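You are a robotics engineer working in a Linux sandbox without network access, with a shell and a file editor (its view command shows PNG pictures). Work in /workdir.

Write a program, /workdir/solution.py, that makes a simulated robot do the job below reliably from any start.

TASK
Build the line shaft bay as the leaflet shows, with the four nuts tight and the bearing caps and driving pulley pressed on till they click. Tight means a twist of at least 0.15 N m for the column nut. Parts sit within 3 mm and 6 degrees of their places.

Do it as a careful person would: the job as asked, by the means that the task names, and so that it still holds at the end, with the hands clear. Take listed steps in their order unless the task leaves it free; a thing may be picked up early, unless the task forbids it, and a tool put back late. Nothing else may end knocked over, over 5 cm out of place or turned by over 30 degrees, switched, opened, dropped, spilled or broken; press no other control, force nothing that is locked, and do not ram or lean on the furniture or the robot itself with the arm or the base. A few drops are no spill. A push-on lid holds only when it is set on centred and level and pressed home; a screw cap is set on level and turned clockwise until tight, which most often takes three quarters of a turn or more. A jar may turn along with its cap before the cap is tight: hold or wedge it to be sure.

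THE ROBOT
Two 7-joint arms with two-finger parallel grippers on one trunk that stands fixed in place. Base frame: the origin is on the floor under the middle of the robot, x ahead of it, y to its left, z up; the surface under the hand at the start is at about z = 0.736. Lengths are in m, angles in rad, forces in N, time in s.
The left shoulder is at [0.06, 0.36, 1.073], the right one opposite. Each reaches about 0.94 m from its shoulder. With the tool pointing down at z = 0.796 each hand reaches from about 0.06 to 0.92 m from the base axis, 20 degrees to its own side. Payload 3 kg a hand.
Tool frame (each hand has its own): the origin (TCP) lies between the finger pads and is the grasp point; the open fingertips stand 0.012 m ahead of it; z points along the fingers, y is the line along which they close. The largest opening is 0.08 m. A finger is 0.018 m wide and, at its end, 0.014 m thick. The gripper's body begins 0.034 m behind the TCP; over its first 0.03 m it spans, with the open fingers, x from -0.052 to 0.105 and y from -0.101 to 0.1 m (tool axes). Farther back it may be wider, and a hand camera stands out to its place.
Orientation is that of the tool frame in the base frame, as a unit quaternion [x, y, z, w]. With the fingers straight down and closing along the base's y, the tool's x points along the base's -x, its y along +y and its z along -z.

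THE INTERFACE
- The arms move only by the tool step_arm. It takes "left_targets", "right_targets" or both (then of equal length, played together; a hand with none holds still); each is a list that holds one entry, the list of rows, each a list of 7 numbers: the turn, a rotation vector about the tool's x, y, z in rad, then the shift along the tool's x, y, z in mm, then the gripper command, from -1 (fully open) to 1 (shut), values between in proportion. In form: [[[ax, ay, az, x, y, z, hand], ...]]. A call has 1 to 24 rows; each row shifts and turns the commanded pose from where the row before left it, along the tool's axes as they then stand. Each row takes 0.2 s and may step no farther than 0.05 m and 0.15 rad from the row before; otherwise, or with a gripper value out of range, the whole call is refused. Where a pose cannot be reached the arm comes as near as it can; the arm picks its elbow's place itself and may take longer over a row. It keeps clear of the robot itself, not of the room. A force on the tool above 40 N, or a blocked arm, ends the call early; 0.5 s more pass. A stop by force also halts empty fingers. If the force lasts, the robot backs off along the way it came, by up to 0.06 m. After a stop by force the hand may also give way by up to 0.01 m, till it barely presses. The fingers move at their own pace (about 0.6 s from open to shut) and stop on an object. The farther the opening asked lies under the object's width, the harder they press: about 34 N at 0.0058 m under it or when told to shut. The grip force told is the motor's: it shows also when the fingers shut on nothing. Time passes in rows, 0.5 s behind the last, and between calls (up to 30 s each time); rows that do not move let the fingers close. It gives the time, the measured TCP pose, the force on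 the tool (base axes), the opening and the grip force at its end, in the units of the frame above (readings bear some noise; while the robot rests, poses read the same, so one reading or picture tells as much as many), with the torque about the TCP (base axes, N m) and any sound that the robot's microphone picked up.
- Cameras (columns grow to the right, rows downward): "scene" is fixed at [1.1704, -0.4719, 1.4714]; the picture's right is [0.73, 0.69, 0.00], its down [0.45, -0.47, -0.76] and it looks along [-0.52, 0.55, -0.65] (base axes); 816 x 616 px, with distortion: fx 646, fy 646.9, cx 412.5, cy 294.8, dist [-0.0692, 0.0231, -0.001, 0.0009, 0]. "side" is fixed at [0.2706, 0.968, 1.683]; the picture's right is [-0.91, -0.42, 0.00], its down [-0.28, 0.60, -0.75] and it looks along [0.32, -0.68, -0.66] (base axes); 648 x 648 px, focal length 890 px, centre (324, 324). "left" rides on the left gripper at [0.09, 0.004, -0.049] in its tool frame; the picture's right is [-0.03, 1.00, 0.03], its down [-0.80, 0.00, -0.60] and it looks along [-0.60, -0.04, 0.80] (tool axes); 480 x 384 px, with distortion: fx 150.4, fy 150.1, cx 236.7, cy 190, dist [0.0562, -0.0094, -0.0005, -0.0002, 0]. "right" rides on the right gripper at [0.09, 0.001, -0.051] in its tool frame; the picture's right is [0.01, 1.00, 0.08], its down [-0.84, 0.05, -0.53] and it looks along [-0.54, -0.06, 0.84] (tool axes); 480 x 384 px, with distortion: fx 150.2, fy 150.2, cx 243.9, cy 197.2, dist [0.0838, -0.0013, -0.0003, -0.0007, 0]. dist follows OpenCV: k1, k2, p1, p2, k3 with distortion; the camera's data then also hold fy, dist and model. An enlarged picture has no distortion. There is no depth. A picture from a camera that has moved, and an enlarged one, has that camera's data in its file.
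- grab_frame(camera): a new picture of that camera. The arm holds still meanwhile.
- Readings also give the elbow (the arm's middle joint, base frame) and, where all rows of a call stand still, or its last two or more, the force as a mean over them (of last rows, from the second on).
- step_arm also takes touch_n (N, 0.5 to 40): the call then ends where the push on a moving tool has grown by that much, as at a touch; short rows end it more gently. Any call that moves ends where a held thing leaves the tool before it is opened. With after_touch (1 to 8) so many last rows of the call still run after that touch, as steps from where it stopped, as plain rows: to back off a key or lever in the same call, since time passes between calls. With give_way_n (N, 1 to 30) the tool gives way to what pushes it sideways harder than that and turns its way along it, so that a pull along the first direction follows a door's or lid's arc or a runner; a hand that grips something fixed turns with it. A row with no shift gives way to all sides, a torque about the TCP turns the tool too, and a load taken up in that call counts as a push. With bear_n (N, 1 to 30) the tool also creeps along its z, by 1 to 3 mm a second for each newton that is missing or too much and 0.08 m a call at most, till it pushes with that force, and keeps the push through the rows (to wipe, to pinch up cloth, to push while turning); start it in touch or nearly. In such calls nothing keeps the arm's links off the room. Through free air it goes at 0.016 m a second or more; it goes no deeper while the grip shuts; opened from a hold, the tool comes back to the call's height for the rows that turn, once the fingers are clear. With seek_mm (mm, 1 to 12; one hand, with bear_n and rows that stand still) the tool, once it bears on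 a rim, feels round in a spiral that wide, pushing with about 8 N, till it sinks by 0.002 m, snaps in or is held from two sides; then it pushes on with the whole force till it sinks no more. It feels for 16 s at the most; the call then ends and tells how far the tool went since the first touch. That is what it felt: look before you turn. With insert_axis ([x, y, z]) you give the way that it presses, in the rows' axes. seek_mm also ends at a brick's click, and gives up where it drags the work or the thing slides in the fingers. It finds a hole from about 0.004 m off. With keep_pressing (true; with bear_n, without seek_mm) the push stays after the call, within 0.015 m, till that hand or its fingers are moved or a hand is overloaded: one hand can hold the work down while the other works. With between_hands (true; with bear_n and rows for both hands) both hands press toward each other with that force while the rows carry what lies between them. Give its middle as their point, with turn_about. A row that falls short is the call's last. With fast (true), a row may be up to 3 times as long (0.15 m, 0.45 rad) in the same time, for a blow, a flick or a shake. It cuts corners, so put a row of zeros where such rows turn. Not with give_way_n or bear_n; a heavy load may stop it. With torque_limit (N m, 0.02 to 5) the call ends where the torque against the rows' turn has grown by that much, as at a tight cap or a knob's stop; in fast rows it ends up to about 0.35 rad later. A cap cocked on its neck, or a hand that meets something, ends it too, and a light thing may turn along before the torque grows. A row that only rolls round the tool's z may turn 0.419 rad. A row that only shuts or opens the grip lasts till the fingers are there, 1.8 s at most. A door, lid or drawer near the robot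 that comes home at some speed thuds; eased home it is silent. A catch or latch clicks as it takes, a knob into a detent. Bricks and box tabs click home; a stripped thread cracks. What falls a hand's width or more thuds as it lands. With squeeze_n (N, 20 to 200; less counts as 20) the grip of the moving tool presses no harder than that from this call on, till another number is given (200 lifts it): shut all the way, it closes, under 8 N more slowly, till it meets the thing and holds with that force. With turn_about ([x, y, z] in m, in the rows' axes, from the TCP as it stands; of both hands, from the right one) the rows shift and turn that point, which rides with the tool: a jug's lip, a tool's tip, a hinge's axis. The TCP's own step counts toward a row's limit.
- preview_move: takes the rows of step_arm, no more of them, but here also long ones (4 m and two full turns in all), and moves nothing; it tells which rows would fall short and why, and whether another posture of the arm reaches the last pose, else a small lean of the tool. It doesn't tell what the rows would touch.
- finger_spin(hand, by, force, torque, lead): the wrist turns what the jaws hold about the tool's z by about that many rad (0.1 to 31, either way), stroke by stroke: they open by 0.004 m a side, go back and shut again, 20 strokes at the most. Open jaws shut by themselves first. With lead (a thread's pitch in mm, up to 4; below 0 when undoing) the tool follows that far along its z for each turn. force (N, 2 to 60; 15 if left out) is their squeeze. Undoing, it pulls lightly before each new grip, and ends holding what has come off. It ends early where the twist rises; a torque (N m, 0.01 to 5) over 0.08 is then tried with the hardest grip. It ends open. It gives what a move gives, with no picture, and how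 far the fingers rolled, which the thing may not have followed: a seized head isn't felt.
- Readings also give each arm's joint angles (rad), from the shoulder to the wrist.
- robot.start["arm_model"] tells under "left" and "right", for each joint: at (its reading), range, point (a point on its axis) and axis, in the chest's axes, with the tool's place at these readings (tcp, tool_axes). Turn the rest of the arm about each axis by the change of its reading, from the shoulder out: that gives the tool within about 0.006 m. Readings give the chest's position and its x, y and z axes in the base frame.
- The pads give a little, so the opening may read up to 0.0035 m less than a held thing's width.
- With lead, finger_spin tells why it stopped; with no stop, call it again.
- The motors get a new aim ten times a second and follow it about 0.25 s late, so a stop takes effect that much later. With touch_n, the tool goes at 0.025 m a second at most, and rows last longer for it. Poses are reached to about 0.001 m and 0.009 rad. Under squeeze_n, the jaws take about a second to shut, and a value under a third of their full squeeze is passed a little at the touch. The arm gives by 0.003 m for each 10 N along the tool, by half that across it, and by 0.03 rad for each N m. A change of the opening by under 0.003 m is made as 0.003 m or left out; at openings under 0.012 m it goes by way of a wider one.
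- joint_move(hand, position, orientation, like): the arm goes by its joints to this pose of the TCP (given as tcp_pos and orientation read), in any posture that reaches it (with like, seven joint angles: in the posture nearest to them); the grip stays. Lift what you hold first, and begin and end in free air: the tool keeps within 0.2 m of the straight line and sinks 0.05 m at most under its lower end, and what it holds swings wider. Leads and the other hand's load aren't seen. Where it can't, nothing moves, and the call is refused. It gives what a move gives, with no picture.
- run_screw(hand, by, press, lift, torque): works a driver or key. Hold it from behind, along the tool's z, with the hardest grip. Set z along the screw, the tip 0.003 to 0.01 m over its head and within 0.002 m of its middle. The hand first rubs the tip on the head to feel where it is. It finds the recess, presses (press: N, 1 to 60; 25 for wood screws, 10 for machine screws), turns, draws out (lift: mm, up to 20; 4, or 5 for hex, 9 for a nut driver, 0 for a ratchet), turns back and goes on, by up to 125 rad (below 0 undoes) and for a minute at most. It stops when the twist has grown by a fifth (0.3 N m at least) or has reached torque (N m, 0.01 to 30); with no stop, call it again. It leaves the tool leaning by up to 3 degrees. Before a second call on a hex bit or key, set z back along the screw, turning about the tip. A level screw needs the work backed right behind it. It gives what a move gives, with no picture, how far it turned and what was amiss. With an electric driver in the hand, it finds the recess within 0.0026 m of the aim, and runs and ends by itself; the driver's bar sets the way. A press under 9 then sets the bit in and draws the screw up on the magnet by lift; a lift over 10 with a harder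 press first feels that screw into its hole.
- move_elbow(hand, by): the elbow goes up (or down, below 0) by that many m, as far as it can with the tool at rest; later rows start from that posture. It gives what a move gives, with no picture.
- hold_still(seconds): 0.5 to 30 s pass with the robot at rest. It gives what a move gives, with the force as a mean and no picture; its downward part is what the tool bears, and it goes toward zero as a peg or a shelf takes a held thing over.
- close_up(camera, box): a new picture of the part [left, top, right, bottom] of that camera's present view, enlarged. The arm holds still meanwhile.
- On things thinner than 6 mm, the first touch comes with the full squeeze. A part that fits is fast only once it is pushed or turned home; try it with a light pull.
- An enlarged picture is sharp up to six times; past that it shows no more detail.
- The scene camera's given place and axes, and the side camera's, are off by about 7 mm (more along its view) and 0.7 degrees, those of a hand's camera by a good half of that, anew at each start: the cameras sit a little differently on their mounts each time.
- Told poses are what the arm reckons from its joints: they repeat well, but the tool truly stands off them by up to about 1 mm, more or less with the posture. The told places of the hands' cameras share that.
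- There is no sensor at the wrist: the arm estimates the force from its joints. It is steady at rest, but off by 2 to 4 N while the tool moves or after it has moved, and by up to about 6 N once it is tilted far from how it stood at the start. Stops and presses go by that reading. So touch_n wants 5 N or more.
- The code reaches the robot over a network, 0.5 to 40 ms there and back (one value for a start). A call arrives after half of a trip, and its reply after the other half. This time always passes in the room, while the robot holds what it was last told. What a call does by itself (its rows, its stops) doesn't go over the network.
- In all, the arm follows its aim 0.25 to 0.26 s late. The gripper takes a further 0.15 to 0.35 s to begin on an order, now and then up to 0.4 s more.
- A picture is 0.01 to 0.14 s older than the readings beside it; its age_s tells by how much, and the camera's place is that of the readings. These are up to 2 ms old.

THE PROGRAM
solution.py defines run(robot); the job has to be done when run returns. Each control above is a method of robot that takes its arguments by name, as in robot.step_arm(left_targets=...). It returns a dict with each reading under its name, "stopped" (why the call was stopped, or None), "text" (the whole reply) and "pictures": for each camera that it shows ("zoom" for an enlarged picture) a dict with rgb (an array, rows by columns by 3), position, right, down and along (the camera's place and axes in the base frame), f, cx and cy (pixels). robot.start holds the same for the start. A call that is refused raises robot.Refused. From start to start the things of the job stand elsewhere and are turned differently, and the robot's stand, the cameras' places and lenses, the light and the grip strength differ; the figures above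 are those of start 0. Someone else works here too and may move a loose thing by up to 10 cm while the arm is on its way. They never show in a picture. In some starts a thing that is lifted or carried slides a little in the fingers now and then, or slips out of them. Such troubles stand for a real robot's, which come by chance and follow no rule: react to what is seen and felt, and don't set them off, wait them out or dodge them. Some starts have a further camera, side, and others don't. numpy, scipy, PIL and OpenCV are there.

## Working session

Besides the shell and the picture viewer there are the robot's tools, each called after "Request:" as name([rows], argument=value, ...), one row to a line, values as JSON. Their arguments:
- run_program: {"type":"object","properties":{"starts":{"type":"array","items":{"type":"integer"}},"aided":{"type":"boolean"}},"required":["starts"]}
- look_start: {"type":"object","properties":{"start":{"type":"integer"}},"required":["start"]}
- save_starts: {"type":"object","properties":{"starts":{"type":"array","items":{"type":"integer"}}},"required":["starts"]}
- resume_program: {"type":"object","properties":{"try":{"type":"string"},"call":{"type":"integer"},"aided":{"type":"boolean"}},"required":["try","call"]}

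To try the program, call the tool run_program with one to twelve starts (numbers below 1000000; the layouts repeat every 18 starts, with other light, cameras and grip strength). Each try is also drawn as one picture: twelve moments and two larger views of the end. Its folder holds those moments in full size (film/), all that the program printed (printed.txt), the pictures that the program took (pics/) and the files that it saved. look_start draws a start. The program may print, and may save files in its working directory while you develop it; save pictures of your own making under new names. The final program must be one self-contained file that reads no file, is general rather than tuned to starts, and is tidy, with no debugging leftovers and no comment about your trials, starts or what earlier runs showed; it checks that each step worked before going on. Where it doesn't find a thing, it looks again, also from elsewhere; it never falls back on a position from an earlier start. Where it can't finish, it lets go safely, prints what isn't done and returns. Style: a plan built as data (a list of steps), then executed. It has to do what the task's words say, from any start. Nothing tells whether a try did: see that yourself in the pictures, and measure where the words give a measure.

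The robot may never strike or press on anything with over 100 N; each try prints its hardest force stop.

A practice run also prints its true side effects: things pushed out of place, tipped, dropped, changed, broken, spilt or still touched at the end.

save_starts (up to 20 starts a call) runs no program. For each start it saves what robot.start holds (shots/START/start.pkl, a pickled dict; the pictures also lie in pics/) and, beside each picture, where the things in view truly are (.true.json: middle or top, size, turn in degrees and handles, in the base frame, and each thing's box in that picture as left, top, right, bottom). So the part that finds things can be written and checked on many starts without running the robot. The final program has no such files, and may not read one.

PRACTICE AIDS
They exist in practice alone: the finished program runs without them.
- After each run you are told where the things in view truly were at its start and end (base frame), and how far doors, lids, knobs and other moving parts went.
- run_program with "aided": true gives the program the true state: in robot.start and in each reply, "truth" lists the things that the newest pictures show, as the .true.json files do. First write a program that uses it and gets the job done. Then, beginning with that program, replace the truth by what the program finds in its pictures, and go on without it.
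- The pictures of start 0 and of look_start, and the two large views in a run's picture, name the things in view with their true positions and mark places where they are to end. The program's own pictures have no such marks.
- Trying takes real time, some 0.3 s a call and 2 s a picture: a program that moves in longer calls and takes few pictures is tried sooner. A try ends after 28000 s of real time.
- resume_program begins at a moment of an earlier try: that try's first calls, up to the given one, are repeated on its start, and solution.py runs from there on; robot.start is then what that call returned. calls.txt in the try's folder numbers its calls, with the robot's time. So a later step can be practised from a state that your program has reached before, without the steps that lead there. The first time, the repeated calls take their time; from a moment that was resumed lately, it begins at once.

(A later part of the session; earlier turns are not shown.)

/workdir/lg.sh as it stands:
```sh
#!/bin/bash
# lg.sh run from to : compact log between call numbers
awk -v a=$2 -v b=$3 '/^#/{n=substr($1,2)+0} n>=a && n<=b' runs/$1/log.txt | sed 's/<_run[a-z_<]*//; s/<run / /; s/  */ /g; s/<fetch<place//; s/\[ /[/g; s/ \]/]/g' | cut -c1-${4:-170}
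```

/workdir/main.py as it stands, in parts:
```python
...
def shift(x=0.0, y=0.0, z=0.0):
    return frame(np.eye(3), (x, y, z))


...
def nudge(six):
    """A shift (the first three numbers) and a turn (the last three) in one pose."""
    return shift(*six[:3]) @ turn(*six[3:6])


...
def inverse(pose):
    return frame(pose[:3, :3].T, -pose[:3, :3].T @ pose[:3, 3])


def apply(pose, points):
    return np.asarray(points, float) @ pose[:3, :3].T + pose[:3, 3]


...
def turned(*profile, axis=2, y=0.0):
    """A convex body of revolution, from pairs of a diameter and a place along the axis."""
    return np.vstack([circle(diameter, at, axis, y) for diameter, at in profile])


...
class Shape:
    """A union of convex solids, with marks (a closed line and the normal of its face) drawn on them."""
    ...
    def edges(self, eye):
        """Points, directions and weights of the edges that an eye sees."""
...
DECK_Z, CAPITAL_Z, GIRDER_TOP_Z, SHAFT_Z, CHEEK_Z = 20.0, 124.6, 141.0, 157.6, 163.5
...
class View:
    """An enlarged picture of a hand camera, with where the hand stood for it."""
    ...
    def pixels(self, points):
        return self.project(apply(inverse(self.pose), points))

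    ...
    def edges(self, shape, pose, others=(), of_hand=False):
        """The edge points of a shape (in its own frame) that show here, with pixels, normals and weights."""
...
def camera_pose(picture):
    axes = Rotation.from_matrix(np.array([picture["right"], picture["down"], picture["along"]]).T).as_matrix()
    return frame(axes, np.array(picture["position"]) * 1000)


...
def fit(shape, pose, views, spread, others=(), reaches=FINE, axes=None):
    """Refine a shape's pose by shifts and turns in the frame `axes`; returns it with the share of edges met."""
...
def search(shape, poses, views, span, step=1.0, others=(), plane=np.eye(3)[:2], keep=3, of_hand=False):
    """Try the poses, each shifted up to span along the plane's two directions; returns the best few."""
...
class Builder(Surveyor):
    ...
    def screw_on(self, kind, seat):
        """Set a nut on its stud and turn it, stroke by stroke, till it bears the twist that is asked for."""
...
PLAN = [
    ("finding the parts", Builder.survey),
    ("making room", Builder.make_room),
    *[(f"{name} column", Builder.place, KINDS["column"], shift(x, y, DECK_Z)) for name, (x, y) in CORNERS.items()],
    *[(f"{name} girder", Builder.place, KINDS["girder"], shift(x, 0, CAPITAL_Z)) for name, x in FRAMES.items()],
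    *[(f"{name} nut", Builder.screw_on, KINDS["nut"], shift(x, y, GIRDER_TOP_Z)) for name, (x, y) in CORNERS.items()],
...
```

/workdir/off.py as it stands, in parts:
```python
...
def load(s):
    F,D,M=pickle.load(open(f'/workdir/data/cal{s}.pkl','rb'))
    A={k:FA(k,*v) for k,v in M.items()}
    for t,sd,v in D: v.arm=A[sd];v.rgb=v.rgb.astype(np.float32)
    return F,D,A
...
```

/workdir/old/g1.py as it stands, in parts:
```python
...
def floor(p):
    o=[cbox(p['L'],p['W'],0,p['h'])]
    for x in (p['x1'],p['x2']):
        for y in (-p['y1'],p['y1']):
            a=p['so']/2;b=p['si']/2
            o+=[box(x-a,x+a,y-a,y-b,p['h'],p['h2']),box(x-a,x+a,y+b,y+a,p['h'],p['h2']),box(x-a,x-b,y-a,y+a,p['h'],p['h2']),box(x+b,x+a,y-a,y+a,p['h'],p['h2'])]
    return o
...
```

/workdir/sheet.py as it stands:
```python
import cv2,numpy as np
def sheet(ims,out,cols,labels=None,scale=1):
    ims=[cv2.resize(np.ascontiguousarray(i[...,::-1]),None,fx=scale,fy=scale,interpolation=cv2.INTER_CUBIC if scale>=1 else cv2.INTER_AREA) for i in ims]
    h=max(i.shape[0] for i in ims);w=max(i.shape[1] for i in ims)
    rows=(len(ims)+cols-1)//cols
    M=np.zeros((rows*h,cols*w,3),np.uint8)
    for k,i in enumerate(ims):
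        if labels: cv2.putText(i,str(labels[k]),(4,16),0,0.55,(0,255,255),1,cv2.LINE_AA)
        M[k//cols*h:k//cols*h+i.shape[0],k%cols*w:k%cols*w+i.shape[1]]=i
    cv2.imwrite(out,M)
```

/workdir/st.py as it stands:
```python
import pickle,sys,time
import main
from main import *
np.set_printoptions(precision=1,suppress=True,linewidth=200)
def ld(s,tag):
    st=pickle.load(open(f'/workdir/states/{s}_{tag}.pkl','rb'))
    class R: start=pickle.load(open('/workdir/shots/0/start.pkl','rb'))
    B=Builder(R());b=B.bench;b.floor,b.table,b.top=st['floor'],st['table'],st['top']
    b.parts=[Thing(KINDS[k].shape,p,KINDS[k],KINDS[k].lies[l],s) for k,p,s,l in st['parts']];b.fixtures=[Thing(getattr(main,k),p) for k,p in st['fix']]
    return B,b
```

```bash
cd /workdir && ./lg.sh 030_start1 1278 1286 330 | grep -v fit; ./lg.sh 030_start1 1104 1113 200 | grep -v fit; python3 - <<'E'
import re,glob,collections
A=collections.defaultdict(list)
for f in glob.glob('runs/03*/log.txt')+glob.glob('runs/02[279]*/log.txt'):
    cur=None
    for l in open(f):
        m=re.search(r'fit\d+ (sight|inspect|sight_seat|locate|sight_held|sight_floor)<\S* (\w+) met ([\d.]+)',l)
        if m and cur and cur[0]==(m[1],m[2]): cur[1]=max(cur[1],float(m[3]))
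        else:
            if cur: A[cur[0]].append(cur[1])
            cur=[(m[1],m[2]),float(m[3])] if m else None
for k in sorted(A): v=sorted(A[k]);print(k,len(v),v[:9],'med',v[len(v)//2])
E
```

```text
#1278 t1807 hold r look<sight<take p[570.4 -69.9 961.9] F[0. 0.9 0.2] M0.01 g73.7/0 
!! driving pulley: the pulley is not where it was
#1280 t1811 step l let_go<recover p[564.6 -65.4 856.2] F[2. -0.6 0.2] M0.26 g66.7/0 
#1281 t1812 step l go<rest<travel p[564.8 -65.1 857.9] F[2.6 0.9 -0.3] M0.21 g66.7/0 J[0.2 1.7 1.6 1.4 -2.4 2.4 -0.8] | left hand out of reach, approached as far as the arm can: row 1 (row 1: the arm would meet the other arm; short by 0.037 m and 0.0 rad)
#1282 t1812 step l go<rest<travel p[564.7 -65.2 857.8] F[2.5 0.9 -0.4] M0.20 g66.7/0 J[0.2 1.7 1.6 1.4 -2.4 2.4 -0.8] | left hand out of reach, approached as far as the arm can: row 1 (row 1: the arm would meet the other arm; short by 0.038 m and 0.017 rad)
#1283 t1813 step l go<rest<travel p[564.7 -65.2 857.8] F[2.5 0.9 -0.3] M0.20 g66.7/0 J[0.2 1.7 1.6 1.4 -2.4 2.4 -0.8] | left hand out of reach, approached as far as the arm can: row 1 (row 1: the arm would meet the other arm; short by 0.027 m and 0.105 rad)
#1284 t1814 step l go<rest<travel p[564.7 -65.2 857.8] F[2.5 0.9 -0.4] M0.20 g66.7/0 J[0.2 1.7 1.6 1.4 -2.4 2.4 -0.8] | left hand out of reach, approached as far as the arm can: row 1 (row 1: the arm would meet the other arm; short by 0.039 m and 0.14 rad)
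!! driving pulley: joint_move was refused: it found no way there; nothing moved
!! FAILED 17
#1285 t1815 step l let_go<withdraw p[564.7 -65.2 857.8] F[2.5 0.8 -0.4] M0.21 g74.8/0 left hand out of reach, approached as far as the arm can: row 2 (row 2: the arm would meet the other arm; short by 0.01 m and 0.0 rad)
#1286 t1816 step l go<rest<withdraw p[564.7 -65.2 857.8] F[2.5 0.9 -0.4] M0.21 g74.8/0 J[0.2 1.7 1.6 1.4 -2.4 2.4 -0.8] | left hand out of reach, approached as far as the arm can: row 1 (row 1: the arm would meet the other arm; short by 0.038 m and 0.0 rad)
#1104 t1529 step r go<travel<set_down p[769.1 -262.3 944.8] F[0.9 1.2 -1.6] M-0.20 g50.5/36 J[0.2 0.6 -0.1 1.5 0.1 1. -1.2]
#1105 t1531 step r go<travel<set_down p[664.4 -268. 944.6] F[0.4 1.4 -1.] M-0.19 g50.5/36 J[0.4 0.3 -0.3 2. 0.1 0.9 0.1]
#1106 t1533 step r go<travel<set_down p[665.1 -268.2 794.2] F[0.2 1. -0.1] M-0.17 g50.5/36 J[0.4 0.6 -0.2 2. 0.3 0.6 -0.]
#1107 t1534 hold r sight_held<set_down<relay p[664.9 -268.2 793.9] F[0.4 1.2 0.4] M-0.13 g50.5/36 
#1109 t1535 step r set_down<relay<take_off p[663.8 -268.1 774.3] F[-0.7 -0.4 -0.3] M-0.02 g50.5/36 
#1110 t1537 step r set_down<relay<take_off {'touch_n': 6} p[664.5 -268.3 768.2] F[0. -0.4 0.5] M-0.12 g50.5/36 stopped in row 4 (right hand): the force on the tool changed by as much as was asked; the
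#1111 t1538 step r release<set_down<relay p[664.4 -267.9 768.2] F[-0.3 -0.2 -1.4] M-0.20 g58.6/0 
#1112 t1539 step r release<set_down<relay p[663.6 -268.3 812.8] F[1.1 0.4 -0.1] M-0.25 g58.6/0 
#1113 t1541 step r go<rest<travel p[663.7 -267.7 1047.9] F[0.3 1.1 0.3] M-0.11 g58.6/0 J[0.4 0.2 -0.3 1.9 0.1 1.1 0.1]
('inspect', 'BEARING') 23 [0.43, 0.72, 0.74, 0.77, 0.78, 0.78, 0.78, 0.8, 0.8] med 0.84
('inspect', 'CAP') 20 [0.72, 0.79, 0.81, 0.81, 0.83, 0.85, 0.86, 0.87, 0.89] med 0.91
('inspect', 'COLUMN') 52 [0.46, 0.46, 0.51, 0.54, 0.55, 0.55, 0.55, 0.56, 0.57] med 0.63
('inspect', 'GIRDER') 26 [0.64, 0.67, 0.67, 0.68, 0.69, 0.69, 0.69, 0.69, 0.7] med 0.73
('inspect', 'NUT') 52 [0.7, 0.71, 0.72, 0.73, 0.73, 0.75, 0.75, 0.75, 0.76] med 0.81
('inspect', 'SHAFT') 10 [0.63, 0.67, 0.7, 0.7, 0.72, 0.73, 0.74, 0.74, 0.75] med 0.73
('locate', 'CAP') 20 [0.76, 0.8, 0.82, 0.82, 0.83, 0.83, 0.84, 0.85, 0.85] med 0.86
('locate', 'NUT') 156 [0.7, 0.77, 0.77, 0.77, 0.77, 0.78, 0.78, 0.79, 0.79] med 0.87
('locate', 'PULLEY') 24 [0.0, 0.15, 0.16, 0.16, 0.33, 0.39, 0.42, 0.79, 0.79] med 0.8
('sight', 'BEARING') 75 [0.22, 0.28, 0.56, 0.61, 0.71, 0.75, 0.76, 0.77, 0.77] med 0.83
('sight', 'CAP') 48 [0.74, 0.75, 0.78, 0.8, 0.81, 0.81, 0.82, 0.82, 0.82] med 0.87
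('sight', 'COLUMN') 130 [0.45, 0.45, 0.59, 0.59, 0.6, 0.6, 0.6, 0.61, 0.62] med 0.76
('sight', 'GIRDER') 73 [0.11, 0.54, 0.58, 0.66, 0.68, 0.69, 0.69, 0.71, 0.72] med 0.81
('sight', 'NUT') 117 [0.08, 0.68, 0.71, 0.74, 0.75, 0.75, 0.76, 0.76, 0.76] med 0.83
('sight', 'PULLEY') 61 [0.06, 0.09, 0.12, 0.66, 0.67, 0.67, 0.68, 0.69, 0.7] med 0.75
('sight', 'SHAFT') 20 [0.66, 0.71, 0.74, 0.74, 0.75, 0.76, 0.76, 0.76, 0.77] med 0.79
('sight_floor', 'DECK') 185 [0.41, 0.42, 0.43, 0.47, 0.48, 0.5, 0.5, 0.51, 0.51] med 0.71
('sight_held', 'BEARING') 67 [0.7, 0.71, 0.72, 0.73, 0.74, 0.75, 0.76, 0.76, 0.76] med 0.84
('sight_held', 'CAP') 48 [0.78, 0.78, 0.8, 0.82, 0.82, 0.83, 0.83, 0.84, 0.85] med 0.89
('sight_held', 'COLUMN') 130 [0.58, 0.58, 0.59, 0.61, 0.63, 0.63, 0.63, 0.64, 0.64] med 0.72
('sight_held', 'GIRDER') 72 [0.63, 0.63, 0.63, 0.64, 0.64, 0.65, 0.66, 0.66, 0.66] med 0.71
('sight_held', 'NUT') 117 [0.4, 0.66, 0.66, 0.66, 0.66, 0.67, 0.67, 0.68, 0.68] med 0.78
('sight_held', 'PULLEY') 55 [0.72, 0.76, 0.78, 0.79, 0.8, 0.8, 0.8, 0.8, 0.81] med 0.85
('sight_held', 'SHAFT') 20 [0.62, 0.63, 0.65, 0.66, 0.66, 0.67, 0.67, 0.67, 0.67] med 0.68
('sight_seat', 'BEARING') 60 [0.36, 0.37, 0.44, 0.5, 0.51, 0.52, 0.59, 0.63, 0.69] med 0.83
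('sight_seat', 'COLUMN') 116 [0.39, 0.39, 0.41, 0.42, 0.42, 0.42, 0.43, 0.43, 0.44] med 0.56
('sight_seat', 'DECK') 104 [0.51, 0.55, 0.56, 0.6, 0.63, 0.63, 0.63, 0.65, 0.66] med 0.77
('sight_seat', 'GIRDER') 90 [0.41, 0.44, 0.46, 0.46, 0.46, 0.47, 0.48, 0.48, 0.48] med 0.6
('sight_seat', 'SHAFT') 98 [0.0, 0.19, 0.26, 0.27, 0.46, 0.46, 0.46, 0.48, 0.5] med 0.77
```

```bash
cd /workdir && cat off.py; head -c 600 runs/030_start4/calls.txt; sed -n 404,412p runs/030_start4/calls.txt | cut -c1-300; ls runs/030_start4/pics | sed -n 200,215p; cat runs/030_start4/pics/$(ls runs/030_start4/pics | grep json | sed -n 100p)
```

```text
import sys,pickle,time
sys.path.insert(0,'/workdir')
from main import *
from sheet import sheet
np.set_printoptions(precision=2,suppress=True,linewidth=160)
class FA:
    def __init__(s,side,mount,lens): s.side,s.mount,s.lens=side,mount,lens;s.camera_error=np.zeros(6);s.white=np.ones(3,np.float32)
def load(s):
    F,D,M=pickle.load(open(f'/workdir/data/cal{s}.pkl','rb'))
    A={k:FA(k,*v) for k,v in M.items()}
    for t,sd,v in D: v.arm=A[sd];v.rgb=v.rgb.astype(np.float32)
    return F,D,A
def draw(v,items=(),img=None,of_hand=False,k=1):
    im=np.clip(v.rgb if img is None else img,0,255).astype(np.uint8).copy()
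    if k!=1: im=cv2.resize(im,None,fx=k,fy=k,interpolation=cv2.INTER_CUBIC)
    for sh,p in items:
        _,px,_,_=v.edges(sh,p,of_hand=of_hand)
        for q in ((px+.5)*k-.5).round().astype(int): im[q[1],q[0]]=(0,255,0)
    return im
def loadc(s):
    F,D,A=load(s);R=pickle.load(open('/workdir/data/calres.pkl','rb'));Fs={}
    for sd,a in A.items(): a.camera_error,a.white,Fs[sd]=R[s,sd]
    return Fs,D,A
def loads(s):
    import main
    D=pickle.load(open(f'/workdir/data/sv{s}.pkl','rb'));A={k:FA(k,None,None) for k in D['arms']}
    for k,(e,w) in D['arms'].items(): A[k].camera_error,A[k].white=e,w
    for w,sd,v,wide in D['views']: v.arm=A[sd];v.rgb=v.rgb.astype(np.float32)
    D['fix']=[(getattr(main,k),p) for k,p in D['fix']];D['parts']=[(KINDS[k].shape,p) for k,p in D['parts']]
    return D
def save(ims,cols,name='v/a.png'):
    ims=list(ims)+[np.zeros_like(ims[0])]*(-len(ims)%cols)
    cv2.imwrite(name,np.vstack([np.hstack(ims[i:i+cols]) for i in range(0,len(ims),cols)])[...,::-1])
1 1.0 s step_arm
2 3.9 s step_arm
3 5.4 s step_arm
4 6.6 s step_arm
5 7.3 s step_arm
6 8.3 s hold_still
7 8.3 s close_up
8 8.4 s close_up
9 9.7 s step_arm
10 10.8 s hold_still
11 10.8 s close_up
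12 10.8 s close_up
13 12.0 s step_arm
14 13.5 s hold_still
15 13.6 s close_up
16 14.5 s step_arm
17 16.8 s step_arm
18 19.2 s step_arm
19 20.3 s step_arm
20 21.0 s step_arm
21 22.0 s hold_still
22 22.1 s close_up
23 22.1 s close_up
24 23.4 s step_arm
25 24.5 s hold_still
26 24.5 s close_up
27 24.6 s close_up
28 25.9 s step_arm
29 27.4 s hold_still
30 27.5 s close_up
31 28.4 s step_arm
32 30.8 s step_ar404 443.4 s close_up
405 443.6 s close_up
406 444.8 s step_arm
407 445.8 s hold_still
408 445.8 s close_up
409 445.9 s close_up
410 446.8 s step_arm
411 447.5 s step_arm
412 448.9 s step_arm
122_zoom.png
123_zoom.json
123_zoom.png
124_zoom.json
124_zoom.png
1257_zoom.json
1257_zoom.png
125_zoom.json
125_zoom.png
1260_zoom.json
1260_zoom.png
1265_zoom.json
1265_zoom.png
1270_zoom.json
1270_zoom.png
1281_zoom.json
{"position": [0.569, -0.1247, 1.1233], "right": [-0.0493, 0.9955, -0.0816], "down": [0.969, 0.0676, 0.2379], "along": [0.2423, -0.0673, -0.9679], "f": 495.6, "cx": 416.3, "cy": 86.9, "age_s": 0.033}
```

```bash
cd /workdir && cat >> st.py <<'E'
import json,re,glob
class FA: pass
def arms_of(s,tag=17):
    import os
    while not os.path.exists(f'/workdir/states/{s}_{tag}.pkl'): tag-=1
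    out={}
    for k,d in zip('lr',pickle.load(open(f'/workdir/states/{s}_{tag}.pkl','rb'))['arms']):
        a=FA();vars(a).update(d);a.held=None;out[k]=a
    return out
def pv(run,n,arm,gap=23):
    j=json.load(open(f'runs/{run}/pics/{n:03d}_zoom.json'));j['rgb']=cv2.imread(f'runs/{run}/pics/{n:03d}_zoom.png')[...,::-1]
    arm.pose=camera_pose(j)@inverse(arm.mount);arm.gap=gap
    return View(j,arm)
def draw(v,items=(),k=1):
    im=(255*(np.clip(v.rgb,0,255)/255)**.7).astype(np.uint8)
    if k!=1: im=cv2.resize(im,None,fx=k,fy=k,interpolation=cv2.INTER_CUBIC)
    for sh,p in items:
        for q in ((v.edges(sh,p)[1]+.5)*k-.5).round().astype(int): im[q[1],q[0]]=(0,255,0)
    return im
def sv(ims,cols,name='v/a.png'):
    ims=list(ims)+[np.zeros_like(ims[0])]*(-len(ims)%cols)
    cv2.imwrite(name,np.vstack([np.hstack(ims[i:i+cols]) for i in range(0,len(ims),cols)])[...,::-1])
E
cat > t18.py <<'E'
from st import *
STUD=Shape([turned((5.8,122),(5.8,132),(3.6,133.6))],step=.7);ims=[];X=[]
for s in (4,15,1,2,6,7,8,9):
    run=f'030_start{s}';L=open(f'runs/{run}/log.txt').read().splitlines();cur=[]
    for l in L:
        m=re.match(r'===== (\d+)',l)
        if m: k=int(m[1])
        m=re.match(r'#(\d+) t\d+ hold (\w) (look<sight_seat<place|look<sight_floor<place|sight_held<place)',l)
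        if m: n,sd=int(m[1]),m[2]
        m=re.search(r'sight_seat<place<screw_on.*x \[(.*)\]',l)
        if m:
            cur.append(n+2)
            if len(cur)==2:
                B,b=ld(s,k);a=arms_of(s,k)[sd];V=[pv(run,c,a) for c in cur];cur=[]
                x=np.array(m[1].split(),float);p=b.floor@nudge(x)@shift(*PLAN[k][3][:2,3],DECK_Z)
                q,met=fit(STUD,p,V,(1,1,0,0,0,0));q2,met2=fit(STUD,q,V,(2,2,2,0,0,0));X.append((q2-p)[2,3])
                print(s,k,(q-p)[:2,3].round(1),round(met,2),(q2-p)[:3,3].round(1),round(met2,2))
                if len(ims)<24:
                  for v in V:
                    c=(v.pixels(apply(q,(0,0,128)))*2).astype(int);im=np.pad(draw(v,[(STUD,q)],2),((80,80),(80,80),(0,0)));ims.append(im[c[1]:c[1]+160,c[0]+20:c[0]+140])
print(np.mean(X),np.std(X));sv(ims,8)
E
python3 t18.py
```

```text
Traceback (most recent call last):
  File "/workdir/t18.py", line 14, in <module>
    B,b=ld(s,k);a=arms_of(s,k)[sd];V=[pv(run,c,a) for c in cur];cur=[]
                                      ~~^^^^^^^^^
  File "/workdir/st.py", line 21, in pv
    j=json.load(open(f'runs/{run}/pics/{n:03d}_zoom.json'));j['rgb']=cv2.imread(f'runs/{run}/pics/{n:03d}_zoom.png')[...,::-1]
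                ~~~~^^^^^^^^^^^^^^^^^^^^^^^^^^^^^^^^^^^^^^
FileNotFoundError: [Errno 2] No such file or directory: 'runs/030_start4/pics/405_zoom.json'
```

View /workdir/v/a.png

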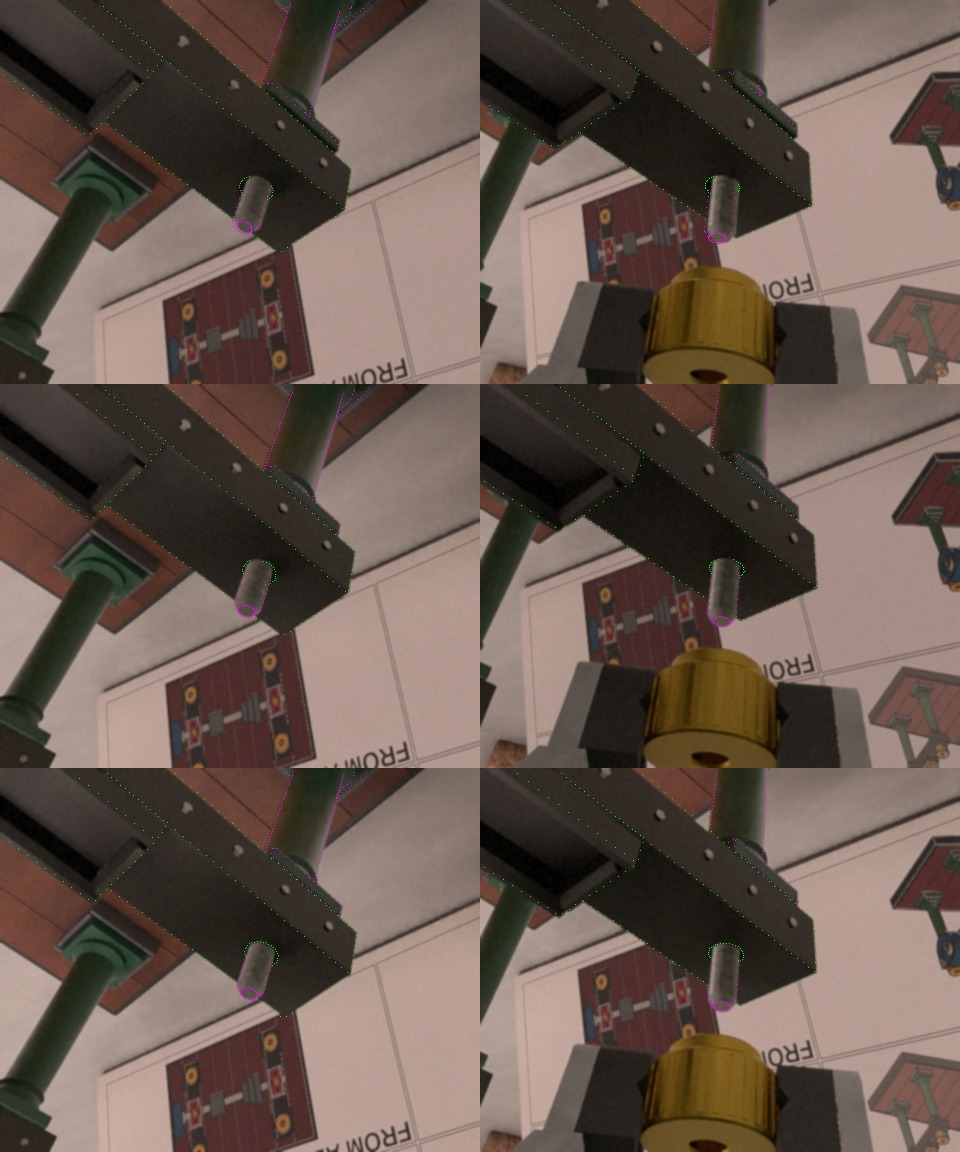

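```bash
cd /workdir && cat > slips.py <<'E'
import re,glob,sys
for f in sorted(glob.glob('runs/%s*/log.txt'%(sys.argv[1] if sys.argv[1:] else ''))):
    L=open(f).read().splitlines()
    for i,l in enumerate(L):
        if l.startswith('!!') and 'slipped' in l:
            c=[x for x in L[:i] if x.startswith('#')][-1]
            nxt=next((x for x in L[i+1:] if 'ADDED' in x or x.startswith('!!') or x.startswith('=====')),'')
            m=sorted(((float(b),a) for a,b in re.findall(r'(\w+\d):([\d.]+)',nxt)),reverse=True)[:2]
            print(f[5:-8],l[3:].split(':')[0],'|',' '.join(c.split()[:5:4]),re.search(r'p\[[^]]*\]',c)[0],'|',nxt[:22] if m else nxt[:60],m)
E
python3 slips.py; grep -c seek_mm runs/0[23]*/log.txt | grep -v ":0"
```

```text
017_start1 the column slipped out of the fingers | #163 take<fetch<place p[ 788.7 -300.3  869. ] | ===== 1 place column []
017_start1 the column slipped out of the fingers | #312 take<fetch<place p[894.   85.5 869. ] | ===== 4 place girder []
017_start1 the nut slipped out of the fingers | #706 go<travel<place p[671.8 -31.5 957.2] | ===== 9 tighten nut []
020_start7 near right column | #236 go<travel<set_down p[906.8  48.3 899.1] | !! near right column: the column is not where it was []
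022_start0 left bearing | #732 go<travel<place p[718.5 280.7 940.9] | ===== 13 right bearing []
022_start12 right bearing | #840 go<travel<place p[806.9  83.7 974.4] | !! right bearing: a bearing is not to be seen []
022_start3 left bearing | #717 go<travel<place p[643.9  78.9 885.2] | ===== 13 right bearing []
030_start1 far right nut | #580 go<travel<place p[672.8 -31.2 787. ] |    ID [673. -32.] nut0 [(0.66, 'nut0'), (0.52, 'nut2')]
030_start7 driving pulley | #1094 go<travel<sight_end p[ 504.8 -416.   905.6] |    ID [ 647. -220.] pu [(0.75, 'pul0'), (0.71, 'pul1')]
runs/020_start0/log.txt:1
runs/020_start2/log.txt:1
runs/022_start0/log.txt:2
runs/022_start12/log.txt:1
runs/030_start1/log.txt:1
runs/030_start15/log.txt:1
runs/030_start4/log.txt:3
runs/030_start7/log.txt:1
```

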